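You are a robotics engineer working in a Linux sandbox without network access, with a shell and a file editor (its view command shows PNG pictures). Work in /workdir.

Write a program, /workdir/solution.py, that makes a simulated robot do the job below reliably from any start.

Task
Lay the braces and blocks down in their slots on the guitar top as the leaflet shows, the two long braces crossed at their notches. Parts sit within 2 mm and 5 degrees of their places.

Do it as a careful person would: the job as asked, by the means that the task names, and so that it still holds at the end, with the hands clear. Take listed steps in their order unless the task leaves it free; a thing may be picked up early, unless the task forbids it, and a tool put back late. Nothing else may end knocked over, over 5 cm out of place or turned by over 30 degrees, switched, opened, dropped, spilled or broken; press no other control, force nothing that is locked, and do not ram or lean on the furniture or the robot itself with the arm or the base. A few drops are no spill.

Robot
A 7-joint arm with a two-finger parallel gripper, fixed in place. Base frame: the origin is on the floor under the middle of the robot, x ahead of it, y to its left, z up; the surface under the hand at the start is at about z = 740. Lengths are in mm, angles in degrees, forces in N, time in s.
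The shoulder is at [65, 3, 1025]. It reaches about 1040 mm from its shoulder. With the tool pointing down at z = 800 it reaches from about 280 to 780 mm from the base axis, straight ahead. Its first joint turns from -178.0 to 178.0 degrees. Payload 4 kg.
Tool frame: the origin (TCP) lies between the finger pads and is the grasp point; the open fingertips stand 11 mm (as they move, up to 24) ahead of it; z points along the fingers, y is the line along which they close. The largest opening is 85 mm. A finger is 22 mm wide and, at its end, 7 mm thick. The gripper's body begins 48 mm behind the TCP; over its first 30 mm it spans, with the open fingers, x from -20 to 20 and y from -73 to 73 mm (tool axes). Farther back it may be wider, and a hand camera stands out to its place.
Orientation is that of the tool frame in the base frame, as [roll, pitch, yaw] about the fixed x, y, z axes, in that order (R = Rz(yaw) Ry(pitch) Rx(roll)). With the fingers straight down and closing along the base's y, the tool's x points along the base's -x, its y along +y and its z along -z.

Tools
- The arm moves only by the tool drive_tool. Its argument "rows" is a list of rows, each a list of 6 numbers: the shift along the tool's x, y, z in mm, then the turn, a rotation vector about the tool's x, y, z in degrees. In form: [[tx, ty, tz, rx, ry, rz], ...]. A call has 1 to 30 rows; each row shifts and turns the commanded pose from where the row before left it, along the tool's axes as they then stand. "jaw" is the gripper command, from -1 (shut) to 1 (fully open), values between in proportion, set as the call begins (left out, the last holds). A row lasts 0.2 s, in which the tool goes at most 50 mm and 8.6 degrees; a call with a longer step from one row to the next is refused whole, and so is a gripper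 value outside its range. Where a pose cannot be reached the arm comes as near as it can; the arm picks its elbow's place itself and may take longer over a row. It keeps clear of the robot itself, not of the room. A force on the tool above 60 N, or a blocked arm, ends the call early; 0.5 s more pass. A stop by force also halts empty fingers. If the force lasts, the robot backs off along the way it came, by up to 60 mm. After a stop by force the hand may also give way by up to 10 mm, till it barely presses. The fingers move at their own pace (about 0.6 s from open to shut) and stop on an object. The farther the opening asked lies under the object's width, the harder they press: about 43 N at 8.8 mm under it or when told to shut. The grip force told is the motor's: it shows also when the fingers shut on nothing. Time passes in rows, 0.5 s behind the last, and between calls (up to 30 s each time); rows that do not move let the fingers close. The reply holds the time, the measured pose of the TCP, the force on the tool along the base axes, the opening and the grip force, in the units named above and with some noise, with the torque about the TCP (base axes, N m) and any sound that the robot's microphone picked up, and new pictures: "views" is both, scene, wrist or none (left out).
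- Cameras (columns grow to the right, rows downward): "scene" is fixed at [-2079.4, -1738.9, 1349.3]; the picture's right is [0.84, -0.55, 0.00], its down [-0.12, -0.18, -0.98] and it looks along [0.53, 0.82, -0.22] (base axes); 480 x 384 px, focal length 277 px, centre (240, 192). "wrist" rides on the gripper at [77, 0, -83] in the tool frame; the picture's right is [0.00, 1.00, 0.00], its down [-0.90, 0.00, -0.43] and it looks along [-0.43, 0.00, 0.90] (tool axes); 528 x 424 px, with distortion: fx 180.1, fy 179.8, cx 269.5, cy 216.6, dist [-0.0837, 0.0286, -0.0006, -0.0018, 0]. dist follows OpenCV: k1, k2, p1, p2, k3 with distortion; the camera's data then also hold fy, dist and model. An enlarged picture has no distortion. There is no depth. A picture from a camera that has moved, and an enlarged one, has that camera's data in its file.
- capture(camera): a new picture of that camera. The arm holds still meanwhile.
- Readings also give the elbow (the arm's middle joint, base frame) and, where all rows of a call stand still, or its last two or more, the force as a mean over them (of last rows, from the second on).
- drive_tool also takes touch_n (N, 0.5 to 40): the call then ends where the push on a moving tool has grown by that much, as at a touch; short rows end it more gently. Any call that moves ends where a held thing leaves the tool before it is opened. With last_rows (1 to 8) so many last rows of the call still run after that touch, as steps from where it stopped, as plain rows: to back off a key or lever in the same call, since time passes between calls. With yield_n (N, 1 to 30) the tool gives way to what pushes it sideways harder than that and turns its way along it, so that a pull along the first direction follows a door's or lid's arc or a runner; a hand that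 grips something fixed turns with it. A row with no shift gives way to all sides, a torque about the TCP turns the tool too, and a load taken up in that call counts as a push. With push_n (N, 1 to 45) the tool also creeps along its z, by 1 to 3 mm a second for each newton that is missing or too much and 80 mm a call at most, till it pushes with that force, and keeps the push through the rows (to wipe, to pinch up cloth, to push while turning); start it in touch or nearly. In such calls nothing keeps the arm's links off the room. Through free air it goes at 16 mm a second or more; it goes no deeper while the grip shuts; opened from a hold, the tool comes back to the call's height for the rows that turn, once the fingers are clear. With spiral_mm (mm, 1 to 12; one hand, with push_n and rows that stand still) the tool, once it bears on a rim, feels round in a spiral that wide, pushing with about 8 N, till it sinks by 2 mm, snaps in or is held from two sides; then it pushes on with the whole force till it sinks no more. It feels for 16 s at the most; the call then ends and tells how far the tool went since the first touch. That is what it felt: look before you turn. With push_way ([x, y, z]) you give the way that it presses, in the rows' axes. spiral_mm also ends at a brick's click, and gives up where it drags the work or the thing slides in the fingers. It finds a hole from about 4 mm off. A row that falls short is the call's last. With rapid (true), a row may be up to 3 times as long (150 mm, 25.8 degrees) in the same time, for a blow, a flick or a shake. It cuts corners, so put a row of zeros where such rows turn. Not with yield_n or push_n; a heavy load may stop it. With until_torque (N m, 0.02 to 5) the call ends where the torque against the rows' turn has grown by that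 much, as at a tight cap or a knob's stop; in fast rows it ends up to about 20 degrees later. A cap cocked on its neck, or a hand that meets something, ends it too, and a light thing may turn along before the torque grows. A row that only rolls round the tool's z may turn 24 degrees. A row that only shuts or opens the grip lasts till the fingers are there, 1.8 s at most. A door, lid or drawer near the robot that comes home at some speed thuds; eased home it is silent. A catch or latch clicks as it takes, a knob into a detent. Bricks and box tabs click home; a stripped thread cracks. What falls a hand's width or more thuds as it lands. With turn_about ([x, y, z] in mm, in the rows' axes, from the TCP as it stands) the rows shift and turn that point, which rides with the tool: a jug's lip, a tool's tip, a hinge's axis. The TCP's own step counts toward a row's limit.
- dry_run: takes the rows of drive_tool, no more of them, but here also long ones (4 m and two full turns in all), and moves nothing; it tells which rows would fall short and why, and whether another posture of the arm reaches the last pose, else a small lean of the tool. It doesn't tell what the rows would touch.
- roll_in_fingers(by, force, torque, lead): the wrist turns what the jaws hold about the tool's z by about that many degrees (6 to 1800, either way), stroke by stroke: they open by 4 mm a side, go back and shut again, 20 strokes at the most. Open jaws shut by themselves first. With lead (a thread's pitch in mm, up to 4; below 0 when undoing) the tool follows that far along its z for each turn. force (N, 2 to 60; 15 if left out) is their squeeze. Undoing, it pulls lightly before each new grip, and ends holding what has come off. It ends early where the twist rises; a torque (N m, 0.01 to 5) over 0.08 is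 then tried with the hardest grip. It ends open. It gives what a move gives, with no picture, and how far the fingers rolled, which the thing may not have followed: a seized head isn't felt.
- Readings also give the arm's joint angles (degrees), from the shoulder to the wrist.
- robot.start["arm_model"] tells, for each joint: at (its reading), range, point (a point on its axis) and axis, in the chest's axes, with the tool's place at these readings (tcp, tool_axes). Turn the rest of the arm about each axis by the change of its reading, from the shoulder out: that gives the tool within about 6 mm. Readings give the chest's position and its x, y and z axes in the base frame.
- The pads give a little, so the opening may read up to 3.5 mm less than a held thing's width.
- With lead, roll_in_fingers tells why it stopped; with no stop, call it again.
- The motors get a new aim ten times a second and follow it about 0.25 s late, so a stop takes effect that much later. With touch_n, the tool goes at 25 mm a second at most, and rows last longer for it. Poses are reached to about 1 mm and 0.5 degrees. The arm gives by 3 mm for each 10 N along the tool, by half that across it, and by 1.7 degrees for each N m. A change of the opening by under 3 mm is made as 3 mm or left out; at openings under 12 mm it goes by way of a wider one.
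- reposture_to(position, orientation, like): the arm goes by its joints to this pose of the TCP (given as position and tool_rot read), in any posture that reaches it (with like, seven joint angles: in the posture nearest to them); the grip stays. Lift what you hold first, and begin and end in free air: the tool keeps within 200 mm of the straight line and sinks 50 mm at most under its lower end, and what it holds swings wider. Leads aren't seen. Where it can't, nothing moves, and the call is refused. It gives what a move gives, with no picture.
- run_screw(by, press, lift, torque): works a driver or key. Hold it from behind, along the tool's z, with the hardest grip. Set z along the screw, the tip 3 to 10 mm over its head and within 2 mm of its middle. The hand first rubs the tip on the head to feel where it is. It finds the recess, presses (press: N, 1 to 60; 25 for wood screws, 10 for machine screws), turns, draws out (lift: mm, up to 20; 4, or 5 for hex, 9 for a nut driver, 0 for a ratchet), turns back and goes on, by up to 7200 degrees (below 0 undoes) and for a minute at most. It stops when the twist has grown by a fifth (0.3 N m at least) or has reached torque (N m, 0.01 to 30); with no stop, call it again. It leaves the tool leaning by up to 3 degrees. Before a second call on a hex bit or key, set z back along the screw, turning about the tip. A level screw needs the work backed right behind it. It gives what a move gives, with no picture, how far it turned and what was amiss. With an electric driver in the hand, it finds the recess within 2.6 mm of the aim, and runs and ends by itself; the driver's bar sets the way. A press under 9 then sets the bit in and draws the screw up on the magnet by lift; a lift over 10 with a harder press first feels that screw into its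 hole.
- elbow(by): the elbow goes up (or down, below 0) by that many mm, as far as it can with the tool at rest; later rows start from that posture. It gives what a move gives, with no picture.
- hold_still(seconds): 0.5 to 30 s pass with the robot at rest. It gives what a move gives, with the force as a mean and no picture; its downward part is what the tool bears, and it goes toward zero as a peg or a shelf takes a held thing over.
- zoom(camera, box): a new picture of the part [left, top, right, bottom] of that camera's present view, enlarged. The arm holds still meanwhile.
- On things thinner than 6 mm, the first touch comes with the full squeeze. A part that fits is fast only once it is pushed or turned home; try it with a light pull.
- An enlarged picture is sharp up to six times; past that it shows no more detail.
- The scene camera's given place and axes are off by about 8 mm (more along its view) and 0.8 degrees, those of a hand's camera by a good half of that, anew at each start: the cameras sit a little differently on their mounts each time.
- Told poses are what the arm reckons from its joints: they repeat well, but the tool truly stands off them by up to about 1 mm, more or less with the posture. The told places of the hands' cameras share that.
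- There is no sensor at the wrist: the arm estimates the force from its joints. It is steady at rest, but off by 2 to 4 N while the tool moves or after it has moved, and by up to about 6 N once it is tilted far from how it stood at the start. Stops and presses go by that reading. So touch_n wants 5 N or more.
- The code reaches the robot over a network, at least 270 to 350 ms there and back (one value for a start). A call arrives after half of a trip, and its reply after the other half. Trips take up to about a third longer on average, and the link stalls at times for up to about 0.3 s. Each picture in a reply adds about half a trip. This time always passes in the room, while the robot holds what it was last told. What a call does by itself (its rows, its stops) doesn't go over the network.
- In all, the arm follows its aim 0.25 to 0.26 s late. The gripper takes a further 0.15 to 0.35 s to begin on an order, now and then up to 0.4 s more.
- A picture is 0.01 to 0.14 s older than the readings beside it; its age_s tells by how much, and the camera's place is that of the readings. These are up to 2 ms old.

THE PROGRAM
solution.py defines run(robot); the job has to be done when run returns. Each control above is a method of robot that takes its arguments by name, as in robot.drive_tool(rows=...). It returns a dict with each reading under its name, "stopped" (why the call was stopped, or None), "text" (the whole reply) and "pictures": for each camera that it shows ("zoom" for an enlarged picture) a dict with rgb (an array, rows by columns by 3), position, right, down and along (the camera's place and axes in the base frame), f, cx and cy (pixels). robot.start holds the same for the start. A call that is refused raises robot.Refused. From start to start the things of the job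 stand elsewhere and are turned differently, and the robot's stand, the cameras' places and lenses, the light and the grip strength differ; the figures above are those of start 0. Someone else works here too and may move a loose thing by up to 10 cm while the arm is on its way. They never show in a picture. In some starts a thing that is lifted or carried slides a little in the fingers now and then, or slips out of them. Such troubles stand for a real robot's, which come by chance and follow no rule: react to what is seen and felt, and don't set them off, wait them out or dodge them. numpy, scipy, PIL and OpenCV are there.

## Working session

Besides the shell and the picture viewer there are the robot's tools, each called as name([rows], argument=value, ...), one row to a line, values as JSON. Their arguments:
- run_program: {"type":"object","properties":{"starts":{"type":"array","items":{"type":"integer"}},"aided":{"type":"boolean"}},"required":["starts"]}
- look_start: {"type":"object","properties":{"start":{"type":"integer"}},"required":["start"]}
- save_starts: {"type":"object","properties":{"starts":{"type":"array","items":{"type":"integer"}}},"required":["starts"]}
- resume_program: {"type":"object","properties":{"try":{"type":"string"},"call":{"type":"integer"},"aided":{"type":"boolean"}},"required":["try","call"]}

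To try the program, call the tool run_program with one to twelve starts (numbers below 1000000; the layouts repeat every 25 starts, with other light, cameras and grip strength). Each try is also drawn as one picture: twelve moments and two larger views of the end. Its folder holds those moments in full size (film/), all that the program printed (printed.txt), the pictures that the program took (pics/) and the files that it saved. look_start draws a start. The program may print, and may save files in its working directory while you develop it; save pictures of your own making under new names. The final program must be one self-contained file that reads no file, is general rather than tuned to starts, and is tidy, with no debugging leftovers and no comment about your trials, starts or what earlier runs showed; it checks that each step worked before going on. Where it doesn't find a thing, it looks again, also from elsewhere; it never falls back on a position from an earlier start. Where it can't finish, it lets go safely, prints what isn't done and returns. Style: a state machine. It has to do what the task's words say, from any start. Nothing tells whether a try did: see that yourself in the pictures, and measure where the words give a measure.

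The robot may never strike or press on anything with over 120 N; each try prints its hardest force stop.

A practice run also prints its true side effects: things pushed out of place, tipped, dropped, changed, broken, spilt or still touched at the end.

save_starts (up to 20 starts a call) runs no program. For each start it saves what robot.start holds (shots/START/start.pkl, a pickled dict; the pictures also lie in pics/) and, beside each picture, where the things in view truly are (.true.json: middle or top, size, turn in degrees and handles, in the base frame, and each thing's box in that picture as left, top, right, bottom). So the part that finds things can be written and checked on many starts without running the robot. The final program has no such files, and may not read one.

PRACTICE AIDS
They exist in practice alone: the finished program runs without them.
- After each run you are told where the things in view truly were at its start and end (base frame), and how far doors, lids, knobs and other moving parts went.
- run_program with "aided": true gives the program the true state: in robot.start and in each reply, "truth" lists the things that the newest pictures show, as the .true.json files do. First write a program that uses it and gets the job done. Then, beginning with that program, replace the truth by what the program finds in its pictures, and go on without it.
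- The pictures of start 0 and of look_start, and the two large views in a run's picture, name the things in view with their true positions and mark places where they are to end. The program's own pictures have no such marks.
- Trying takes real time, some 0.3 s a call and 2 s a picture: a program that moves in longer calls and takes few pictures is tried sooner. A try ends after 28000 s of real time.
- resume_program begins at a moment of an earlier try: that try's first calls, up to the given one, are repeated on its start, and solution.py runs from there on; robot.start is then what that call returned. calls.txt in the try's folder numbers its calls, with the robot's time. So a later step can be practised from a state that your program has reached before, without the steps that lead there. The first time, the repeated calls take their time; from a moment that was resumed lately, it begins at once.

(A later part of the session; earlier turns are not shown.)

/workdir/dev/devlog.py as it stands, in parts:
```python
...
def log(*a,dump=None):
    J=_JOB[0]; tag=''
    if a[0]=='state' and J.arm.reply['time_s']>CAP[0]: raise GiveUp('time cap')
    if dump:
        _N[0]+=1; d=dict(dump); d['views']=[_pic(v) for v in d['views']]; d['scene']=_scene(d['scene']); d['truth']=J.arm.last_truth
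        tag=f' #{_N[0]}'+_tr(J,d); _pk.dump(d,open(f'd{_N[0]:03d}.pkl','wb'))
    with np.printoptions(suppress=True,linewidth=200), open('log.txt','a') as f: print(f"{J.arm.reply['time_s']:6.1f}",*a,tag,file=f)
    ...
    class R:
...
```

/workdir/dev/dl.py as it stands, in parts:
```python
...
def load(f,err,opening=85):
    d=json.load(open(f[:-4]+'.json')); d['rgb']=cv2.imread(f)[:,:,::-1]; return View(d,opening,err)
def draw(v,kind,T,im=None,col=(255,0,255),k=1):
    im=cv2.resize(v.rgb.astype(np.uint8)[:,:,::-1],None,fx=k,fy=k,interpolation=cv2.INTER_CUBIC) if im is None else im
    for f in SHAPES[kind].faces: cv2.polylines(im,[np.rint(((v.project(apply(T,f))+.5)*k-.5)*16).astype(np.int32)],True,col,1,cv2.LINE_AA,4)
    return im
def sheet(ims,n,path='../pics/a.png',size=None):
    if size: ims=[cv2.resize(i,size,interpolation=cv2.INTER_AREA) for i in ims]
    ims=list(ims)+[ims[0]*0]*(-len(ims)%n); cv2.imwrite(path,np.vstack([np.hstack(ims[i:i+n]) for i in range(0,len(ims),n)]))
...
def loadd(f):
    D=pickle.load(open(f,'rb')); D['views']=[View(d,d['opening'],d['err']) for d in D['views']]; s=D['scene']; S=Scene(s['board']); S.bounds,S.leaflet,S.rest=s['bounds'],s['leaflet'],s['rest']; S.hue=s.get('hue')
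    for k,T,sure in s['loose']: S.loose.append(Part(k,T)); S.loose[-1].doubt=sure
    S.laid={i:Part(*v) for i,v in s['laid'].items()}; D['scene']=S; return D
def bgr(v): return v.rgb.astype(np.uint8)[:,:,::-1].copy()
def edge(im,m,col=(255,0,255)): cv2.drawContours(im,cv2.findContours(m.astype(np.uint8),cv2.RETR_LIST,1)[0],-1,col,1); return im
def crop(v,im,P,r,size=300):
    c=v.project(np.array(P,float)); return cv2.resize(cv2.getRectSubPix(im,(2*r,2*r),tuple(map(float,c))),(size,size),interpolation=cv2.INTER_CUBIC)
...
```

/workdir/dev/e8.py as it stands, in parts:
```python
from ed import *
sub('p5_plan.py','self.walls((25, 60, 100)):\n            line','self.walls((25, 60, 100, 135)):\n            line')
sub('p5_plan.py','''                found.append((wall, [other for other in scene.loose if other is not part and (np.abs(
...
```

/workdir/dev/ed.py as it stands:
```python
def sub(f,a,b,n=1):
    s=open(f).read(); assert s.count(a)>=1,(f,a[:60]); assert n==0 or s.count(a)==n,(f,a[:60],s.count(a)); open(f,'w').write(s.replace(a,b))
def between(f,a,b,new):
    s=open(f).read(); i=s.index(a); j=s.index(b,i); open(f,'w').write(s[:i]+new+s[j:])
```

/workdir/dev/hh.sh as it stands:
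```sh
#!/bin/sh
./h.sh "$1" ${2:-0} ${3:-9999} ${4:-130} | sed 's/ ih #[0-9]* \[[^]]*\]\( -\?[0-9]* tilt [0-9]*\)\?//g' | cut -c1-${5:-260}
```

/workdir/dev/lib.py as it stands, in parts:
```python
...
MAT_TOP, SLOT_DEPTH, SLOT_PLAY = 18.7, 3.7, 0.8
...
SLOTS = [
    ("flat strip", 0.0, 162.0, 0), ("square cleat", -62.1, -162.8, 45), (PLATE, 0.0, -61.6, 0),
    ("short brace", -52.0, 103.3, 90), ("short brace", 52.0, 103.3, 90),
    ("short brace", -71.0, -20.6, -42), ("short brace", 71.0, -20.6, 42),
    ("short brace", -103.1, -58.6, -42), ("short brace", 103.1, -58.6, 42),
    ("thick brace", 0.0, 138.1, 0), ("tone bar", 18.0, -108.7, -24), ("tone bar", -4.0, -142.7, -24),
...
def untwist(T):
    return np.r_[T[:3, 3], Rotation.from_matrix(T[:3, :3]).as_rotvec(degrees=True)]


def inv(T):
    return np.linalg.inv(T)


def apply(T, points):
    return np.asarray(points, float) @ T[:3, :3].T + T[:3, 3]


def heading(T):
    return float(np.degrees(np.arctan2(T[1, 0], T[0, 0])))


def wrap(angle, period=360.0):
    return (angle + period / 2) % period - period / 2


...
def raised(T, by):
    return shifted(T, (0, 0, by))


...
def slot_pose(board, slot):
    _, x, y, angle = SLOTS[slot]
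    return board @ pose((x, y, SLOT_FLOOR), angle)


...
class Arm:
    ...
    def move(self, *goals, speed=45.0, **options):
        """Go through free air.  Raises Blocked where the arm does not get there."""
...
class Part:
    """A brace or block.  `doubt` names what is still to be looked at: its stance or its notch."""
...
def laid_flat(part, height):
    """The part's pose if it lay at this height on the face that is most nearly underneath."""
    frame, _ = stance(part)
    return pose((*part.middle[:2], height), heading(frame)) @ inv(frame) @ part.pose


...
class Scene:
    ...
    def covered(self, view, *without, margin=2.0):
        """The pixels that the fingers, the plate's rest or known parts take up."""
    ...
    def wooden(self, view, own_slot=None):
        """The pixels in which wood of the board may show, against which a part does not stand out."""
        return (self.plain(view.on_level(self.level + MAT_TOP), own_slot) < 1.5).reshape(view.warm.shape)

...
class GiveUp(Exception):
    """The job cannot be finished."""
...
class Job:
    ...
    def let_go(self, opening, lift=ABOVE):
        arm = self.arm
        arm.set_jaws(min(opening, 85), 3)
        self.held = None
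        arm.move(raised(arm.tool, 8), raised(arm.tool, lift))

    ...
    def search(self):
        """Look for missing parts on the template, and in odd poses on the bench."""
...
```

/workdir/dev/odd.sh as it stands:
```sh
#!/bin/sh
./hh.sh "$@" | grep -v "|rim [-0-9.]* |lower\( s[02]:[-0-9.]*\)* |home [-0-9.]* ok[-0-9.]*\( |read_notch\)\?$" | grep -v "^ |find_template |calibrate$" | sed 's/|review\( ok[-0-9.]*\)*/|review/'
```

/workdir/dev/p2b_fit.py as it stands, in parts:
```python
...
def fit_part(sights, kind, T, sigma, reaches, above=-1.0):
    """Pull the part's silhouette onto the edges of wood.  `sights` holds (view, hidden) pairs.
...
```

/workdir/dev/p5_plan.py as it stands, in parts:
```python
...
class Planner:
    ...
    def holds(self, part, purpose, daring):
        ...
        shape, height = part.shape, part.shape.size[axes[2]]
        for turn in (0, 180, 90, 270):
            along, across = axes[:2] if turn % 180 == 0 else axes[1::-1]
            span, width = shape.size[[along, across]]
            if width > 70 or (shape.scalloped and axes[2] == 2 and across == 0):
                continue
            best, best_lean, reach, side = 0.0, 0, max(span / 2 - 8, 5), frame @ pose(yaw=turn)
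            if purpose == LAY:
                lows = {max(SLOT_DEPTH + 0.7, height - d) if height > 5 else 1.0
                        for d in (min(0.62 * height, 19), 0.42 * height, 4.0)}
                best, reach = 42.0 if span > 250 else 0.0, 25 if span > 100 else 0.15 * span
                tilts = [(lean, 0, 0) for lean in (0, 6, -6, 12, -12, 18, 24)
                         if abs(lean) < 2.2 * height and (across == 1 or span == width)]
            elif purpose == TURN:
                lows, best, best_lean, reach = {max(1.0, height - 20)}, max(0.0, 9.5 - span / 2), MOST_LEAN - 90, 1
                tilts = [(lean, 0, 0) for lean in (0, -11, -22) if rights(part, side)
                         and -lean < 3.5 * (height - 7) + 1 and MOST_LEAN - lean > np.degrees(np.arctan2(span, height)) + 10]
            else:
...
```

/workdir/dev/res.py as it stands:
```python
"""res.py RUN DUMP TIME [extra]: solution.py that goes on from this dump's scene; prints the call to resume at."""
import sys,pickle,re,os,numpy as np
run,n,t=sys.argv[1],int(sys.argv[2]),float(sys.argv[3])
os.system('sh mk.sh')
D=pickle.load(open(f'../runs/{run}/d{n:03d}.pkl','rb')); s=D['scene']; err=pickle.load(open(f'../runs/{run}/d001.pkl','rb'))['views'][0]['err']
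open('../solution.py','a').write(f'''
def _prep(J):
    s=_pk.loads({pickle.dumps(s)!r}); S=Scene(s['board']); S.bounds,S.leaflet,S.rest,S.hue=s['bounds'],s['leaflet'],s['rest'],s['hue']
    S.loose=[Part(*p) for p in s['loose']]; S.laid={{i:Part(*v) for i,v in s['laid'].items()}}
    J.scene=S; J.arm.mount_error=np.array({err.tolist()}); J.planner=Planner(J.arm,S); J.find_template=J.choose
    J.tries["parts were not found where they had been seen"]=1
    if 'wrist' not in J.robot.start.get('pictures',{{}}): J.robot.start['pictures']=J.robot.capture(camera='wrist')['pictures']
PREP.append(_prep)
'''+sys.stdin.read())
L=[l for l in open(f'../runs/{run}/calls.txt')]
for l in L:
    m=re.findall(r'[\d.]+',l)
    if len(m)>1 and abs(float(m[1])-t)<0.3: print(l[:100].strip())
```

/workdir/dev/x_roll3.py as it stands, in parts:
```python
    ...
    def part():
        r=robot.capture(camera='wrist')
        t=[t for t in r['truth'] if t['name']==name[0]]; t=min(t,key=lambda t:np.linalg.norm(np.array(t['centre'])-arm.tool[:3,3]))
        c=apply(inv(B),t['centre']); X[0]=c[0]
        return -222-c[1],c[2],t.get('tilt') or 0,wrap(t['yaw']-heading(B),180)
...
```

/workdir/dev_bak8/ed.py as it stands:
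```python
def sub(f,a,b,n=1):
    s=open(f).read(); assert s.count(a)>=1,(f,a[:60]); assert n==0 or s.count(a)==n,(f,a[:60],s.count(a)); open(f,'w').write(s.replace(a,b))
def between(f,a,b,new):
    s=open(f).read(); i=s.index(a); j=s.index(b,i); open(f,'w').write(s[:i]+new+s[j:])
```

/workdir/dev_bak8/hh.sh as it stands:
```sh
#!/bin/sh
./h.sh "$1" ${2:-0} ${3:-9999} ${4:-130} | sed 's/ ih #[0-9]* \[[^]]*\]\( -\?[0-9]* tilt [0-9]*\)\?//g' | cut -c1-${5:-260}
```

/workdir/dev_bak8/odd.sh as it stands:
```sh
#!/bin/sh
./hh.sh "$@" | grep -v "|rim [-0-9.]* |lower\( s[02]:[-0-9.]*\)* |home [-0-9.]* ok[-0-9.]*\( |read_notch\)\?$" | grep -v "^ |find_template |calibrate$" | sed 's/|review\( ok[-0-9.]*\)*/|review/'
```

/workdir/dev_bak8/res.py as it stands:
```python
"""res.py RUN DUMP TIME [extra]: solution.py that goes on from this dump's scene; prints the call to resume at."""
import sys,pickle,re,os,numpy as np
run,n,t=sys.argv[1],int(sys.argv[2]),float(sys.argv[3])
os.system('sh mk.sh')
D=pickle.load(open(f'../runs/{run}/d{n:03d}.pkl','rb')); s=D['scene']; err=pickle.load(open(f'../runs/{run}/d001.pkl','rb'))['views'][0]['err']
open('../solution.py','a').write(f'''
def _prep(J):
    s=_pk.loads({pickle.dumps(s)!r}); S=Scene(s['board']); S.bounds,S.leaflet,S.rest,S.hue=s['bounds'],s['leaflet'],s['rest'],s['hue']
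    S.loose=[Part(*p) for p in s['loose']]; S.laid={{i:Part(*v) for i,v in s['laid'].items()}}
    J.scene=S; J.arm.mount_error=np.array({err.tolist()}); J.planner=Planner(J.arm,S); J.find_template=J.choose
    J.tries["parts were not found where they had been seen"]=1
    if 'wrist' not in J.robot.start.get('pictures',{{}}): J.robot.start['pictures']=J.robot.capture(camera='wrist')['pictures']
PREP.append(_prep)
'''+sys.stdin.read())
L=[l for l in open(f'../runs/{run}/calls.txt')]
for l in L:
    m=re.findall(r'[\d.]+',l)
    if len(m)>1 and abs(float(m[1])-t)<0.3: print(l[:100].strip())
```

```bash
cd /workdir/dev; python3 - <<'EOF'
from dl import *
ims=[]
for n in (8,16,18,22):
    D=loadd(f'../runs/056_start45/d{n:03d}.pkl'); v=D['views'][0]
    ims.append(draw(v,D['kind'],D['pose']))
    t=[t for t in D['truth'] if 'cleat' in t['name']][0]
    print(n,D['pose'][:3,3].round(1),round(heading(D['pose']),1),t['centre'],t['yaw'],t.get('tilt'),t.get('size'))
sheet(ims,4,size=(330,265))
EOF
for r in 056_start26 056_start36 056_start43 054_start32; do echo $r; ./odd.sh $r | grep -A1 "cleat cost.*grip 0.0" | cut -c1-150; ./hh.sh $r | grep "examined \[square"; grep -m3 "   grip " ../runs/$r/log.txt; done
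```

```text
8 [ 498.8 -251.3  739.9] 150.1 [499.0, -251.0, 743.0] -120.0 0 [17.0, 17.0, 7.0]
16 [ 503.6 -198.6  739.9] 150.2 [504.0, -198.0, 743.0] 60.0 180 [17.0, 17.0, 7.0]
056_start26
119 SLOT 1 square cleat cost 0.0 [29, 17, 0, 0] lay [180. 0. 0] look 0.98 #6 grip 0.0
142 examined [square cleat, [0, 0, 1], [-12, -13, -0]] #7
142 SLOT 1 square cleat cost 0.0 [29, 17, 0, 0] lay [180. 0. -0] look 0.98 #8 grip 0.0
162 examined [square cleat, [0, 0, 1], [3, 3, 0]] #9 |make_room |push look 0.98 #10 -0.2
142 examined [square cleat, [0, 0, 1], [-12, -13, -0]] #7
162 examined [square cleat, [0, 0, 1], [3, 3, 0]] #9 |make_room |push look 0.98 #10 -0.2
185 examined [square cleat, [0, 0, 1], [-2, 3, 0]] #11
  89.6    grip 16.1 29.7 [-1.4, 0.9, -1.0] 
 132.9    grip 0.0 23.8 [-2.9, -1.2, 2.4] 
 153.7    grip 0.0 19.5 [-1.1, 0.3, 3.4] 
056_start36
127 SLOT 1 square cleat cost 0.1 [29, 17, 0, 0] lay [180. -0. -0] look 0.98 #6 grip 0.0
151 examined [] #7 |survey
189 examined [square cleat, [0, 0, 1], [1, 0, -0]] #9
  95.1    grip 16.1 24.4 [-1.1, 0.6, 0.6] 
 141.8    grip 0.0 18.7 [-0.5, 2.5, 0.6] 
 200.6    grip 16.7 23.6 [0.7, 1.3, 1.3] 
056_start43
121 SLOT 1 square cleat cost 0.1 [29, 17, 0, 0] lay [180. 0. 0] look 1.0 #6 grip 0.0
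147 examined [square cleat, [0, 0, 1], [-5, -2, -0]] #7
147 examined [square cleat, [0, 0, 1], [-5, -2, -0]] #7
278 examined [square cleat, [0, 0, 1], [0, -1, -0]] #15 |review ok-0.0
  91.0    grip 16.1 20.5 [-0.3, 1.6, 0.3] 
 138.9    grip 0.0 11.0 [-2.4, 0.5, 3.1] 
 161.8    grip 16.7 20.8 [0.0, 2.1, 1.3] 
054_start32
146 SLOT 1 square cleat cost 0.1 [29, 17, 0, 0] lay [-180. 0. -0] look 0.98 #7 grip 0.0
169 examined [] #8 |survey
206 examined [square cleat, [0, 0, 1], [0, 0, -0]] #10
  90.4    grip 16.4 39.2 [-0.6, 2.0, 2.7] 
 115.2    grip 16.1 39.2 [-0.7, 0.4, 2.0] 
 160.4    grip 0.0 31.2 [-0.8, -0.2, 2.5] Traceback (most recent call last):
  File "<stdin>", line 6, in <module>
IndexError: list index out of range
```

View /workdir/pics/a.png

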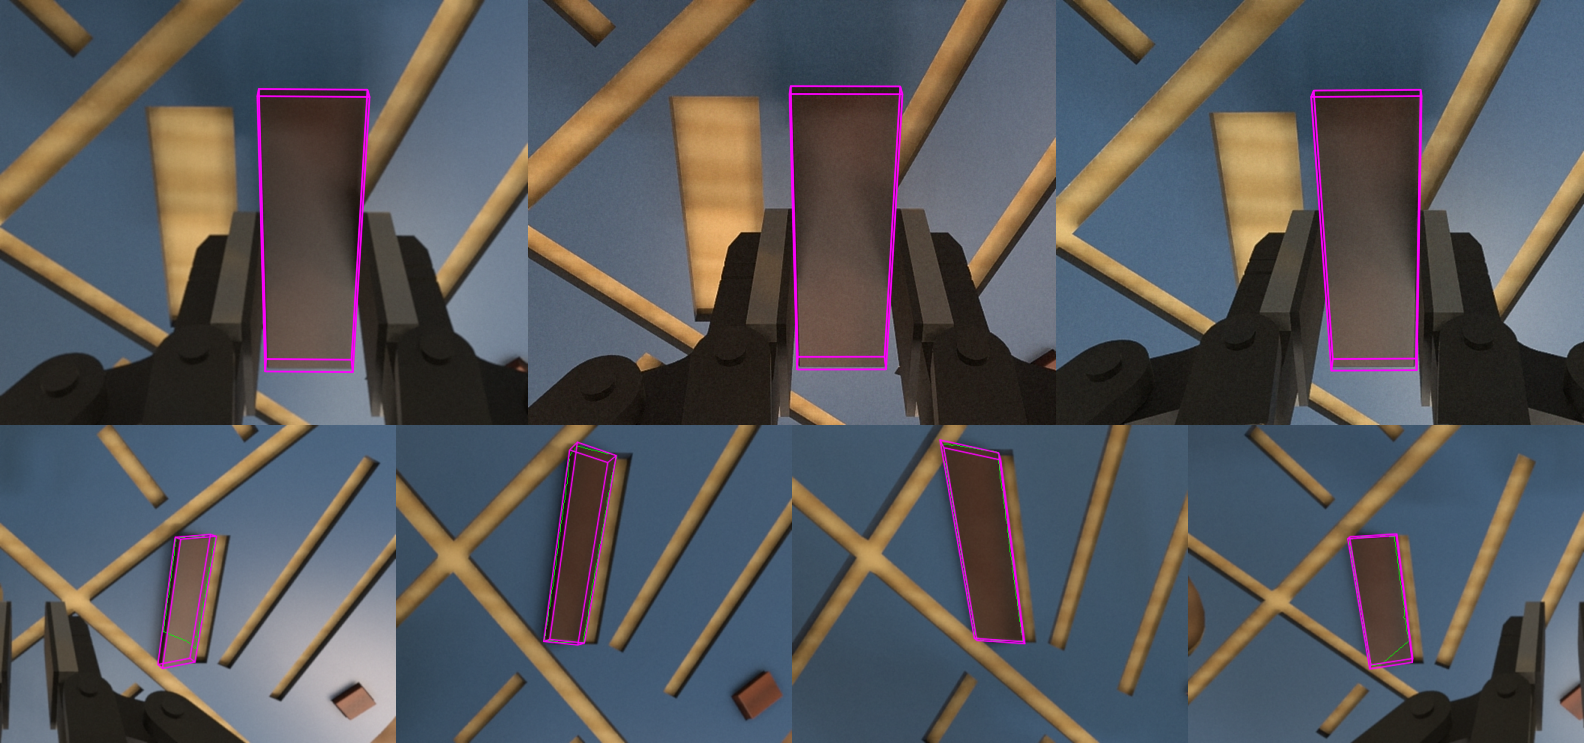

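```bash
cd /workdir/dev; python3 - <<'EOF'
from ed import *
sub('p5_plan.py','''lows = {max(SLOT_DEPTH + 0.7, height - d) if height > 5 else 1.0
                        for d in (min(0.62 * height, 19), 0.42 * height, 4.0)}''',
'''lows = {max(min(SLOT_DEPTH + 0.7, height - 3.9), height - depth) if height > 5 else 1.0
                        for depth in (min(0.62 * height, 19), 0.42 * height, 4.0)}''')
EOF
python3 res.py 056_start45 16 332.0 <<'EOF'
def _p2(J):
    n=[0]
    def carry():
        n[0]+=1
        if n[0]<5:
            J.arm.move(raised(J.arm.tool,30)); J.arm.move(raised(J.arm.tool,-29)); J.part.pose=laid_flat(Part(J.part.kind,J.arm.tool@J.held),J.scene.level); J.let_go(30); return J.choose
        return c0()
    c0=J.carry; J.carry=carry
    g=J.check
    def check():
        g(); raise GiveUp('test done')
    J.check=check
PREP.append(_p2); CAP[0]=600
EOF
awk '$1>325 && $1<337' ../runs/056_start45/log.txt | cut -c1-80
```

```text
156 332.1 s zoom
 326.7    at [-3, 36, -14, 85, -8, 61, 95] 
 326.7    reg [ 0.06 -0.26  0.    0.   -0.    0.  ] 990 1.0 
 331.7    at [41, 16, 24, 113, 0, 32, -18] 
 331.7    reg [-0.03 -0.21  0.    0.    0.   -0.02] 1057 1.0 
 331.7    seen  #15
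 331.7    check [-0.32 -0.39 -0.  ] 0.95 wrong 81 555 slot 0 end -0.1 5 
 331.7 state choose 
 331.7 state select 
 331.7 SLOT 1 square cleat cost 0.1 [29, 17, 0, 0] lay  [180.   0.   0.] 
 331.7 state approach 
 335.9    at [-8, 38, 24, 96, -19, 50, 11] 
 335.9    look [-0.59 -0.2  -0.08] 0.99  #16
```

resume_program(try="056_start45", call=156, aided=true)

```text
start 45: the program ran to its end; ended at 456 s after 77 calls; force stops 0; side effects: none; picture: runs/057_start45/film.png
truly, at the start (base frame, mm): long lower brace middle [580.0, 390.0, 748.0], turned -4.0 degrees; long upper brace middle [523.0, -115.0, 748.0], turned -2.0 degrees; thick brace middle [641.0, 431.0, 749.0], turned -1.0 degrees; tone bar middle [829.0, -156.0, 747.0], turned -54.0 degrees; tone bar middle [515.0, -328.0, 747.0], turned -169.0 degrees; short brace middle [443.0, -177.0, 745.0], turned 18.0 degrees; short brace middle [584.0, -178.0, 745.0], turned 23.0 degrees; short brace middle [604.0, 512.0, 745.0], turned 22.0 degrees; short brace middle [657.0, -230.0, 745.0], turned 21.0 degrees; short brace middle [682.0, 475.0, 745.0], turned -26.0 degrees; flat strip middle [661.0, 577.0, 744.0], turned 22.0 degrees; neck block middle [627.0, -380.0, 760.0], turned 29.0 degrees; tail block middle [590.0, -258.0, 760.0], turned -40.0 degrees; square cleat middle [499.0, -251.0, 743.0], turned -120.0 degrees
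truly, at the end (base frame, mm): long lower brace middle [580.0, 390.0, 748.0], turned -4.0 degrees; long upper brace middle [523.0, -115.0, 748.0], turned -2.0 degrees; thick brace middle [641.0, 431.0, 749.0], turned -1.0 degrees; tone bar middle [829.0, -156.0, 747.0], turned -54.0 degrees; tone bar middle [515.0, -328.0, 747.0], turned -169.0 degrees; short brace middle [443.0, -177.0, 745.0], turned 18.0 degrees; short brace middle [465.0, 520.0, 745.0], turned -32.0 degrees; short brace middle [584.0, -178.0, 745.0], turned 23.0 degrees; short brace middle [504.0, 465.0, 745.0], turned 60.0 degrees; short brace middle [657.0, -230.0, 745.0], turned 21.0 degrees; short brace middle [682.0, 475.0, 745.0], turned -26.0 degrees; flat strip middle [553.0, 294.0, 759.0], turned 0.0 degrees; neck block middle [627.0, -380.0, 760.0], turned 29.0 degrees; tail block middle [590.0, -258.0, 760.0], turned -40.0 degrees; bridge plate middle [405.0, 454.0, 752.0], turned 0.0 degrees; square cleat middle [491.0, -31.0, 758.0], turned 45.0 degrees
Not finished: test done. Not laid: bridge plate, short brace, short brace, short brace, short brace, short brace, short brace, thick brace, tone bar, tone bar, long lower brace, long upper brace, tail block, neck block
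```

```bash
cd /workdir/dev; grep "down\|grip \|inhand\|touch\|sink\|check\|TROUBLE" ../runs/057_start45/log.txt | cut -c1-130
```

```text
 343.5    down [-0.02  0.45  0.31  0.    0.2  -0.07] None 
 343.5 state grip 
 345.4    grip 16.8 40.9 [-2.1, 0.5, -0.3] 
 345.4    inhand [0.13 0.   0.  ] 1.0 16.8  #2 truth [-1.   0.2 -1. ] 90 tilt 180
 360.6    down [ 0.76 -0.75 -1.01  0.4  -0.4  -0.05] None 
 360.6 state grip 
 362.5    grip 16.8 40.2 [-0.2, 0.2, -0.1] 
 362.5    inhand [-0.01  0.   -0.07] 1.0 16.8  #4 truth [-0.6  0.1 -0.5] 90 tilt 180
 380.7    down [-0.35 -0.03 -0.24 -0.1  -0.3  -0.05] None 
 380.7 state grip 
 382.6    grip 16.8 41.6 [-2.0, -0.3, -0.9] 
 382.6    inhand [ 0.14 -0.   -0.04] 1.0 16.8  #6 truth [-1.2 -0.5 -0.8] 90 tilt 180
 398.2    down [ 0.4  -0.31 -0.5  -0.1  -0.2   0.01] None 
 398.2 state grip 
 400.3    grip 16.8 40.5 [-1.1, 1.1, -1.5] 
 400.3    inhand [-0.06  0.   -0.02] 1.0 16.8  #8 truth [ 0.   0.1 -0.8] 90 tilt 180
 417.0    down [ 0.49  0.   -0.04 -0.1  -0.3  -0.01] None 
 417.0 state grip 
 418.9    grip 16.8 40.8 [-1.0, 0.7, 1.2] 
 418.9    inhand [-0.65  0.   -0.06] 0.52 16.8  #10 truth [-0.7  0.4 -0.3] 90 tilt 180
 422.5    inhand [0.06 0.   0.11] 0.62 16.8  #11 truth [-0.8 -0.3 -0.3] -90 tilt 180
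 427.9    touch [ 0.14 -0.36 -0.03 -0.   -0.   -0.06] [-0.6, 0.9, -0.8] 
 431.0    sink 3.7 0 [ 0.06  0.08 -1.3  -0.   -0.   -0.06] [-1.2, 0.4, -2.0] 
 432.3    sink 2.6 0 [ 0.35 -0.06 -1.2  -0.    0.1  -0.06] [-0.8, 0.8, 0.0] 
 441.2    touch [ 0.57 -0.2  -0.05 -0.   -0.1   0.  ] [-0.5, 0.8, 1.3] 
 443.1 state check 
 448.1    check [-0.27 -0.07  0.13] 0.88 wrong 747 5645 slot 1 end -1.0 2 
```

```bash
cd /workdir/dev; for r in 056_start40 056_start46 054_start39; do echo $r; awk '/SLOT 13/{n++} n==1' ../runs/$r/log.txt | awk '/state press_home|state lift_off/{exit} {print}' | grep "inhand\|sink\|reg\|SLOT" | cut -c1-120 | head -24; grep "check.*slot 12" ../runs/$r/log.txt | head -1; done
```

```text
056_start40
 673.9 SLOT 13 long upper brace cost 2.6 [21, 9, 0, 0] lay  [180.   0.   0.] 
 686.6    inhand [ 0.51 -0.26 -0.15] 0.95 8.8  #57 truth [ 0.8 -0.  -0.5] 0 tilt 0
 692.8    inhand [0.03 0.1  0.1 ] 0.94 8.8  #58 truth [ 0.5 -0.8 -0.1] -0 tilt 1
 692.8    reg [0.28 0.17 0.   0.   0.   0.01] 110 0.84 
 697.4    sink 16 0 [  0.16  -0.11 -13.34  -0.2    0.2   -0.28] [-0.4, 0.5, -1.1] 
 699.6    sink 8.0 0 [-0.85 -0.31 -7.05 -0.2  -0.3  -0.38] [-0.3, 1.0, 2.6] 
 704.2    sink 8.0 2 [ 0.55 -0.11 -5.44 -0.2   0.2  -0.28] [-0.3, -1.0, -0.9] 
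 707.3    sink 3.7 0 [ 0.16 -0.82 -2.44 -0.1  -0.2  -0.08] [-0.2, -0.7, 2.2] 
 708.5    sink 1.9 0 [ 0.15 -0.72 -2.24  0.   -0.2  -0.08] [0.0, -2.6, 7.7] 
 713.8    sink 1.9 2 [ 0.15 -0.72 -1.94  0.   -0.2  -0.08] [0.0, -0.1, 7.5] 
 722.3    sink 1.9 4 [ 0.43 -0.31 -1.94  0.   -0.1  -0.08] [0.1, -0.1, 7.3] 
 732.1    sink 1.9 5 [ 0.26 -0.92 -1.84 -0.1   0.2  -0.08] [1.0, -1.5, 4.2] 
 746.8    sink 1.9 6 [ 0.23 -0.32 -1.44  0.   -0.1   0.02] [0.2, 0.7, 5.2] 
 749.9    sink 3.7 0 [ 0.09  0.48 -3.24 -0.    0.2   0.22] [1.6, 1.3, 3.4] 
 755.1    sink 3.7 2 [ 0.69  0.41 -2.54 -0.1  -0.    0.22] [1.9, -0.8, 3.1] 
 756.3    sink 1.9 0 [ 0.59  0.4  -2.54 -0.1  -0.    0.22] [1.4, -1.6, 7.3] 
 761.5    sink 1.9 2 [ 0.8   0.21 -2.54 -0.   -0.1   0.12] [1.9, 0.1, 6.6] 
 770.0    sink 1.9 4 [ 0.61  0.   -2.14 -0.    0.    0.12] [2.0, -1.8, 6.9] 
 779.9    sink 1.9 5 [ 0.62 -0.1  -1.94 -0.2  -0.1  -0.08] [1.9, -1.3, 7.1] 
 794.5    sink 1.9 6 [-0.17 -0.34 -0.55  0.2   0.    0.12] [3.4, 2.2, 0.8] 
 673.9    check [ 0.83  0.49 -0.04] 0.99 wrong 0 1451 slot 12 end 0.6 2 
056_start46
 778.5 SLOT 13 long upper brace cost 2.6 [21, 9, 0, 0] lay  [-180.    0.   -0.] 
 791.1    inhand [-0.3   0.06  0.05] 0.98 9.2  #60 truth [ 0.7  0.  -0.6] -0 tilt 0
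 797.4    inhand [-0.19 -0.2  -0.06] 0.96 8.8  #61 truth [-0.2  0.  -0.7] 0 tilt 1
 797.4    reg [ 0.53  0.55  0.    0.    0.   -0.  ] 112 0.85 
 802.3    sink 16 0 [ -0.53  -0.35 -12.98  -0.1   -0.2    0.17] [1.5, -0.8, -0.2] 
 804.6    sink 8.0 0 [-0.77 -0.13 -6.68  0.   -0.6   0.17] [0.9, -1.0, 3.4] 
 807.8    sink 3.7 0 [-0.14 -0.28 -4.58 -0.1  -0.4   0.17] [-0.3, 1.1, 5.0] 
 813.0    sink 3.7 2 [ 0.57 -0.53 -3.57 -0.1  -0.1   0.27] [0.9, -0.3, 3.0] 
 821.6    sink 3.7 4 [-1.32 -0.98 -2.88  0.1  -0.1   0.17] [1.4, 0.5, 2.7] 
 832.0    sink 3.7 5 [-0.42 -0.58 -2.88  0.4  -0.3   0.27] [0.5, -0.6, 4.0] 
 846.8    sink 3.7 6 [ 0.11  0.16 -1.87  0.1  -0.3   0.17] [1.1, -1.2, -2.2] 
 848.1    sink 1.9 0 [-0.69  0.33 -1.08  0.1  -0.1   0.27] [0.2, -0.6, 2.4] 
 853.3    sink 1.9 2 [-0.02 -0.27 -1.07  0.2  -0.4   0.27] [3.1, -0.6, 3.1] 
 861.9    sink 1.9 4 [-1.08 -0.4  -0.78  0.2  -0.5   0.27] [3.1, 1.0, 2.2] 
 773.3    check [-0.09  0.57 -0.03] 1.0 wrong 0 1053 slot 12 end 0.4 2 
054_start39
 704.1 SLOT 13 long upper brace cost 2.1 [21, 9, 0, 0] lay  [ 0. -0.  0.] 
 720.9    inhand [-0.57 -0.04 -0.11] 0.84 8.9  #62 truth [-1.5 -0.7 -0.8] 0 tilt 0
 730.3    inhand [-0.22  0.02  0.1 ] 1.0 8.9  #63 truth [ 0.9  0.9 -0.9] 0 tilt 1
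 730.3    reg [-0.02 -0.46 -0.   -0.   -0.    0.1 ] 102 1.0 
 734.8    sink 16 0 [  0.05  -0.83 -13.28   0.1   -0.1    0.06] [-0.5, 0.1, 0.3] 
 737.0    sink 8.0 0 [-0.24 -0.27 -7.19  0.   -0.3   0.16] [-1.0, -0.4, 4.8] 
 741.9    sink 8.0 2 [ 0.53  0.23 -5.88  0.1  -0.1   0.16] [-1.3, -0.8, -0.6] 
 744.9    sink 3.7 0 [ 0.84  0.17 -3.28  0.1   0.1  -0.04] [-0.6, -0.6, 4.0] 
 749.5    sink 3.7 2 [ 0.36 -0.07 -3.08  0.   -0.2   0.06] [1.2, -1.7, 4.7] 
 758.3    sink 3.7 4 [ 0.47  0.5  -2.78  0.   -0.4   0.06] [1.0, -1.9, 4.4] 
 768.7    sink 3.7 5 [ 0.6   0.79 -2.68  0.3  -0.1   0.16] [1.3, -0.9, 3.0] 
 769.9    sink 1.9 0 [ 0.53  0.72 -2.68  0.3  -0.1   0.26] [0.1, -1.2, 7.4] 
 774.5    sink 1.9 2 [ 0.53  0.72 -2.38  0.2   0.    0.26] [0.2, -1.2, 7.1] 
 783.2    sink 1.9 4 [ 0.46  0.64 -1.78  0.3   0.    0.26] [0.6, -0.7, 6.1] 
 793.7    sink 1.9 5 [ 0.53  0.72 -1.68  0.    0.1  -0.04] [-1.0, -1.5, 4.4] 
 808.7    sink 1.9 6 [ 0.5   1.28 -1.58  0.2   0.1   0.26] [0.3, -0.9, 3.9] 
 811.7    sink 3.7 0 [ 0.33  0.49 -1.68  0.2   0.1   0.26] [0.2, 0.3, 0.3] 
 812.9    sink 1.9 0 [ 0.53  0.72 -1.48  0.2   0.1   0.36] [0.1, 0.3, 2.9] 
 817.5    sink 1.9 2 [ 0.6   0.79 -1.38  0.2   0.1   0.26] [-0.2, -0.2, 3.4] 
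 826.4    sink 1.9 4 [ 0.71  1.22 -1.48  0.2   0.1   0.26] [-1.0, -1.6, 5.9] 
 836.8    sink 1.9 5 [ 0.56  1.5  -1.38 -0.1   0.1   0.06] [-1.4, -1.3, 3.6] 
 851.8    sink 1.9 6 [ 0.55  1.64 -1.38 -0.    0.1   0.06] [-0.3, 0.5, 3.6] 
 854.8    sink 3.7 0 [ 0.71  1.36 -1.88  0.1   0.2   0.16] [-0.3, 0.8, 1.4] 
 856.1    sink 1.9 0 [ 0.71  1.36 -1.88 -0.    0.2   0.06] [0.4, 1.0, 4.2] 
 699.7    check [ 1.12  0.01 -0.03] 1.0 wrong 0 1249 slot 12 end 0.7 2 
```

```bash
cd /workdir/dev; cat > t74.py <<'EOF'
import glob,re,numpy as np
for r in sorted(glob.glob('../runs/05[346]*')):
    L=open(r+'/log.txt').read().split('\n'); out=[]; low=None
    for i,l in enumerate(L):
        if 'check' in l and 'slot 12' in l and ' 2 ' in l[-4:]: low=re.search(r'\[(.*?)\]',l).group(1)
        if 'state cross' in l:
            j=i
            while j<len(L) and 'state lower' not in L[j] and 'state lift' not in L[j]: j+=1
            k=j+1; s=[]
            while k<len(L) and 'sink' in L[k]: s.append(L[k]); k+=1
            if s:
                v=np.array(re.search(r'\[(.*?)\]',s[0]).group(1).split(),float)
                print(r[8:],'lower',' '.join(low.split()),'| first',v[[0,1,2,5]],'n',len(s))
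EOF
python3 t74.py
```

```text
053_start1 lower -0.32 0.61 0.09 | first [ 0.03 -0.39 -1.06  0.13] n 2
053_start11 lower 0.37 0.74 0. | first [ 0.51  0.35 -3.86  0.28] n 3
053_start12 lower 1. 0.42 -0.04 | first [ 0.11  0.04 -3.39  0.19] n 4
053_start16 lower 0.8 0.4 -0.11 | first [-0.1  -0.47 -2.87  0.24] n 3
053_start17 lower 1.08 0.82 -0.13 | first [ 1.27 -0.1  -3.73  0.26] n 5
053_start17 lower 1.38 0.54 -0.15 | first [ 0.53  0.21 -0.5  -0.04] n 2
053_start21 lower 0.64 0.25 -0.02 | first [-0.01 -0.14 -0.89 -0.08] n 2
053_start22 lower 0.82 0.83 0.13 | first [ 0.65 -0.01 -1.64  0.1 ] n 2
053_start23 lower 0.35 0.37 0.02 | first [-0.81 -0.25 -1.92  0.05] n 2
053_start24 lower 1.24 0.17 -0.04 | first [ 0.17  0.61 -3.53  0.55] n 4
054_start27 lower 0.16 0.4 -0.13 | first [ 0.64 -0.22 -1.86  0.1 ] n 2
054_start28 lower 1.26 0.76 0.04 | first [ 0.71  0.26 -1.29  0.19] n 2
054_start29 lower 0.66 0.29 -0.03 | first [ 0.   -0.32 -2.47 -0.13] n 2
054_start30 lower 0.73 0.96 -0.03 | first [-0.24 -0.24 -0.81 -0.17] n 2
054_start31 lower 0.94 0.85 0.04 | first [-0.1  -0.06 -1.83  0.06] n 2
054_start33 lower 0.96 0.57 -0.16 | first [-0.96  0.14 -2.4   0.07] n 2
054_start35 lower 1.17 0.74 -0.2 | first [-0.11 -0.82 -3.58  0.46] n 3
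054_start38 lower 0.03 0.29 -0.13 | first [ 0.18 -0.58 -1.35  0.02] n 2
054_start39 lower 1.12 0.01 -0.03 | first [ 0.84  0.17 -3.28 -0.04] n 21
054_start39 lower 0.37 0.5 -0.17 | first [ 0.17  0.34 -1.84  0.11] n 2
056_start26 lower 0.86 0.33 -0.02 | first [-0.35  0.31 -1.79  0.05] n 2
056_start36 lower 1.61 0.86 -0.15 | first [-0.24  0.07 -2.65  0.26] n 2
056_start37 lower 0.3 -0. -0.02 | first [-0.07  0.09 -1.39  0.07] n 2
056_start40 lower 0.83 0.49 -0.04 | first [ 0.16 -0.82 -2.44 -0.08] n 13
056_start40 lower 0.46 1.21 -0. | first [-0.22  0.31 -1.21 -0.08] n 2
056_start41 lower 1.14 0.98 0.04 | first [-0.37  0.86 -3.03  0.31] n 3
056_start42 lower 0.75 0.99 0.06 | first [-0.19 -0.03 -1.09 -0.12] n 2
056_start43 lower 0.6 0.85 -0.04 | first [ 0.31  0.24 -1.62  0.26] n 2
056_start44 lower 0.99 0.49 -0.09 | first [ 0.42  0.31 -1.84 -0.03] n 2
056_start46 lower -0.09 0.57 -0.03 | first [-0.14 -0.28 -4.58  0.17] n 8
056_start46 lower -0.09 0.45 -0.08 | first [-0.05  0.12 -2.03 -0.  ] n 2
056_start47 lower 0.4 0.06 -0.2 | first [-0.25  0.29 -0.8   0.17] n 2
056_start47 lower 0.4 0.06 -0.2 | first [ 0.21 -0.49 -2.37 -0.14] n 2
056_start47 lower 0.4 0.06 -0.2 | first [ 0.21  0.64 -2.67  0.03] n 2
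056_start48 lower 0.19 0.99 -0. | first [-0.11 -0.09 -2.51 -0.1 ] n 2
```

```bash
cd /workdir/dev; cat > t75.py <<'EOF'
from dl import *
import re
T={s:[] for s in range(16)}; M={s:[] for s in range(16)}
for r in sorted(glob.glob('../runs/05[346]*')):
    L=open(r+'/log.txt').read().split('\n')
    for i,l in enumerate(L):
        m=re.search(r'check \[(.*?)\].*slot (\d+) end \S+ 2 $',l)
        if m and 'seen' in L[i-1]:
            n=int(re.search(r'#(\d+)',L[i-1]).group(1)); s=int(m.group(2))
            D=pickle.load(open(f'{r}/d{n:03d}.pkl','rb')); seat=slot_pose(D['scene']['board'],s)
            c=[apply(inv(seat),t['centre']) for t in D['truth'] or [] if t['name']==SLOTS[s][0]]
            c=[x for x in c if np.hypot(*x[:2])<3]
            if c:
                p=D['scene']['laid'][s][1]; R=(inv(seat)@p)[:2,:2].round()
                T[s].append(c[0][:2]); M[s].append(R@np.array(m.group(1).split(),float)[:2])
for s in range(16):
    t,m=np.array(T[s]),np.array(M[s]); print(s,SLOTS[s][0][:12],len(t),'truth',t.mean(0).round(2),t.std(0).round(2),'seen',m.mean(0).round(2),m.std(0).round(2),'corr',[round(np.corrcoef(t[:,k],m[:,k])[0,1],2) for k in (0,1)])
EOF
python3 t75.py
```

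```text
0 flat strip 34 truth [0.12 0.23] [0.73 0.76] seen [-0.02 -0.04] [0.39 0.26] corr [np.float64(0.57), np.float64(0.42)]
1 square cleat 33 truth [ 0.2  -0.22] [0.71 0.69] seen [ 0.5  -0.26] [0.34 0.64] corr [np.float64(0.18), np.float64(0.46)]
2 bridge plate 31 truth [-0.02 -0.16] [0.69 0.61] seen [ 0.22 -0.08] [0.13 0.24] corr [np.float64(-0.3), np.float64(0.13)]
3 short brace 31 truth [-0.55 -0.02] [0.77 0.74] seen [-0.83 -0.06] [0.41 0.28] corr [np.float64(0.64), np.float64(0.19)]
4 short brace 55 truth [-0.55  0.05] [0.72 0.59] seen [-0.9   0.31] [0.3  0.29] corr [np.float64(0.33), np.float64(0.02)]
5 short brace 31 truth [-0.4  -0.32] [0.66 0.63] seen [-0.72 -0.15] [0.31 0.35] corr [np.float64(0.28), np.float64(0.06)]
6 short brace 32 truth [ 0.13 -0.24] [0.8  0.58] seen [ 0.36 -0.32] [0.49 0.32] corr [np.float64(0.22), np.float64(0.04)]
7 short brace 31 truth [-0.17 -0.2 ] [0.67 0.59] seen [-0.55  0.06] [0.38 0.39] corr [np.float64(0.39), np.float64(-0.02)]
8 short brace 30 truth [-0.04 -0.08] [0.76 0.63] seen [0.07 0.03] [0.43 0.33] corr [np.float64(0.13), np.float64(0.0)]
9 thick brace 29 truth [0.27 0.05] [0.82 0.54] seen [ 0.02 -0.15] [0.26 0.23] corr [np.float64(0.62), np.float64(0.03)]
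10 tone bar 30 truth [-0.14 -0.14] [0.87 0.67] seen [-0.17 -0.11] [0.28 0.21] corr [np.float64(0.54), np.float64(-0.16)]
11 tone bar 29 truth [-0.21 -0.24] [0.75 0.71] seen [-0.22  0.19] [0.27 0.23] corr [np.float64(0.29), np.float64(0.07)]
12 long lower b 36 truth [-0.36  0.09] [0.8  0.83] seen [0.71 0.45] [0.53 0.99] corr [np.float64(0.3), np.float64(-0.51)]
13 long upper b 32 truth [0.11 0.15] [1.03 0.7 ] seen [-0.18  0.13] [0.49 0.36] corr [np.float64(0.51), np.float64(0.34)]
14 tail block 29 truth [ 0.1  -0.16] [0.85 0.61] seen [-0.02 -0.1 ] [0.32 0.52] corr [np.float64(0.56), np.float64(0.19)]
15 neck block 29 truth [-0.14  0.59] [0.69 0.64] seen [-0.18  0.75] [0.37 0.38] corr [np.float64(0.53), np.float64(0.17)]
```

```bash
cd /workdir/dev; python3 - <<'EOF'
from dl import *
ims=[]
for r,n in (('056_start40',59),('056_start46',62)):
    D=loadd(f'../runs/{r}/d{n:03d}.pkl'); S=D['scene']
    for t in D['truth']:
        if 'long' in t['name']:
            s=12 if 'lower' in t['name'] else 13; seat=slot_pose(S.board,s)
            print(r,t['name'],apply(inv(seat),t['centre']).round(1),round(wrap(t['yaw']-heading(seat),180),1),t.get('tilt'))
    P=apply(slot_pose(S.board,13),(15,0,10))
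    for v in D['views'][:4]: ims.append(crop(v,bgr(v),P,45,330))
sheet(ims,4)
EOF
```

```text
056_start40 long lower brace [-0.3 -3.1  8.5] 0.0 65
056_start40 long upper brace [-0.7 -0.8 11.5] 0.0 1
056_start46 long lower brace [-0.8  1.9  7.4] 0.1 68
056_start46 long upper brace [ 1.  -0.9 11.4] 0.1 1
```

View /workdir/pics/a.png

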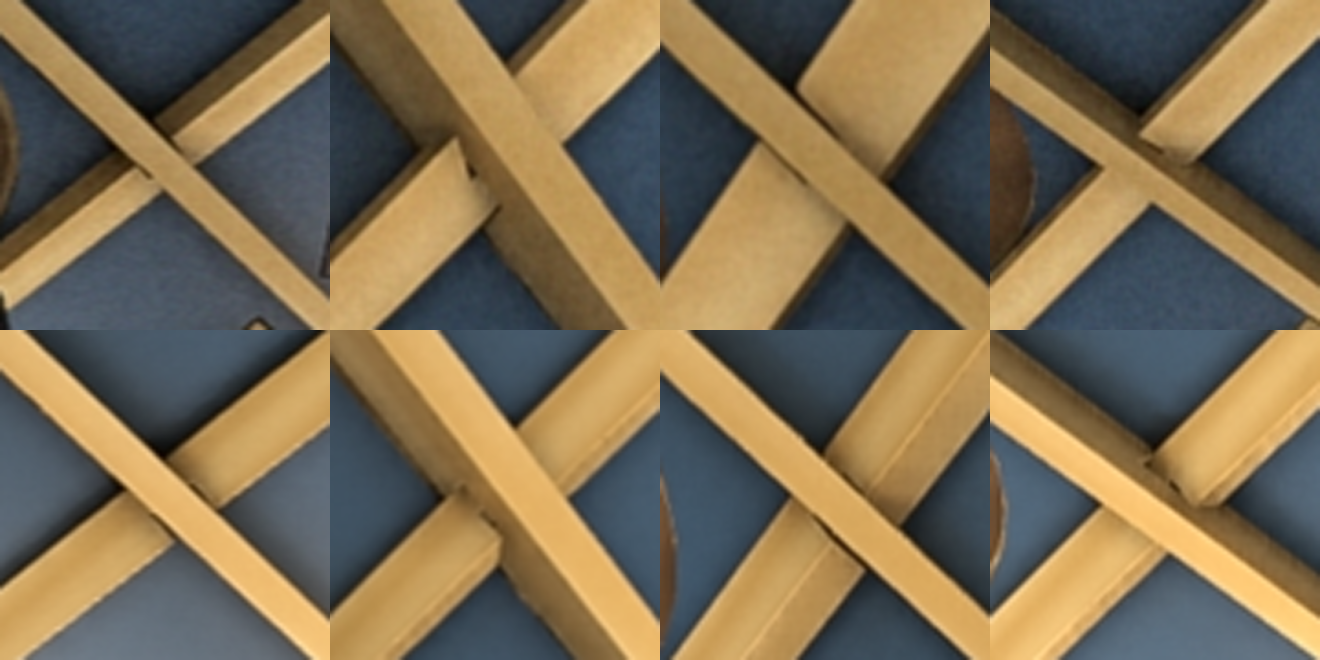

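```bash
cd /workdir/dev; grep -B1 "check.*slot 13" ../runs/056_start47/log.txt | cut -c1-120; cat p2b_fit.py; python3 - <<'EOF'
from dl import *
import re
L=open('../runs/056_start47/log.txt').read().split('\n')
n=[int(re.search(r'#(\d+)',L[i-1]).group(1)) for i,l in enumerate(L) if 'slot 13 end' in l and 'seen' in L[i-1]][0]
D=loadd(f'../runs/056_start47/d{n:03d}.pkl'); S=D['scene']; part=S.laid[13]
seat=slot_pose(S.board,13)
sights=[(v,S.covered(v,part,margin=1)|S.wooden(v,13)) for v in D['views']]
T,share=fit_part(sights,part.kind,seat,(2,2,2,4,300/290,2),(3.5,2.5,1.5,1),SLOT_DEPTH+.2)
print(untwist(inv(seat)@T).round(2),share)
sheet([edge(draw(v,part.kind,T),h,(0,255,0)) for v,h in sights],2)
EOF
```

```text
 923.8    seen  #73
 923.8    check [ 0.3  -0.03 -0.1 ] 0.98 wrong 1 1106 slot 13 end 3.8 2 
--
 959.9    seen  #75
 959.9    check [ 0.13 -0.1  -0.08] 0.97 wrong 7 1039 slot 13 end 3.5 2 
--
1092.2    seen  #84
1092.2    check [0.59 0.22 0.11] 0.96 wrong 11 1058 slot 13 end 3.2 2 
--
1234.5    seen  #95
1234.5    check [0.65 0.22 0.05] 0.97 wrong 10 1060 slot 13 end 3.4 2 
--
1378.2    check [ 0.22 -0.38  0.12] 0.95 wrong 22 1515 slot 12 end -0.3 5 
1378.2    check [ 0.29  1.1  -0.29] 0.82 wrong 1 1239 slot 13 end -0.0 5 
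# ------------------------------------------------------------------ a part in a picture
FIXED = 1e-3


def outline(view, kind, T, hidden, above=-1.0):
    """The part's silhouette, where the view shows it: part points, pixels, normals, scale."""
    shape = SHAPES[kind]
    sight = apply(inv(T), view.eye) - shape.points
    rim = ((sight * shape.first).sum(1) > 0) != ((sight * shape.second).sum(1) > 0)
    rim &= shape.points[:, 2] > above
    points, turn = shape.points[rim], T[:3, :3].T
    pixels, normals, zoom = view.edge_frames(apply(T, points), shape.tangents[rim] @ turn,
                                             (shape.first + shape.second)[rim] @ turn)
    keep = view.inside(pixels, 5) & ~view.lookup(view.paint_part(kind, T), pixels + 3 * normals)
    keep &= ~view.lookup(hidden, pixels + 2 * normals) & ~view.lookup(hidden, pixels - normals)
    return points[keep], pixels[keep], normals[keep], zoom[keep]


def fit_part(sights, kind, T, sigma, reaches, above=-1.0):
    """Pull the part's silhouette onto the edges of wood.  `sights` holds (view, hidden) pairs.

    Gives the pose, and the share of the silhouette that has an edge on it."""
    x, share = np.zeros(6), 0.0
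    for reach in reaches:
        marks, total = [], 0
        for view, hidden in sights:
            points, pixels, normals, zoom = outline(view, kind, T @ twist(x), hidden, above)
            total += len(points)
            if len(points):
                offset, steep = view.find_edges(view.contrast, pixels, normals, np.maximum(reach * zoom, 2.0))
                pixels = pixels + normals * offset[:, None]
                good = (steep > max(1.5, 0.2 * np.median(steep))) & ~view.lookup(hidden, pixels + 2 * normals)
                marks.append((view, points[good], pixels[good], normals[good], zoom[good]))

        def residuals(y):
            at = T @ twist(y)
            return np.concatenate([((view.project(apply(at, points)) - pixels) * normals).sum(1)
                                   / np.maximum(1.0, 0.25 * zoom) for view, points, pixels, normals, zoom in marks])

        if sum(len(m[1]) for m in marks) < 8:
            return T, 0.0
        x = solve(residuals, x, sigma, scale=0.7 * reach, rounds=3)
        share = float((np.abs(residuals(x)) < 1.6).sum() / total)
    return T @ twist(x), share


[ 0.3  -0.03  1.27 -0.44  1.01 -0.1 ] 0.9806949806949807
```

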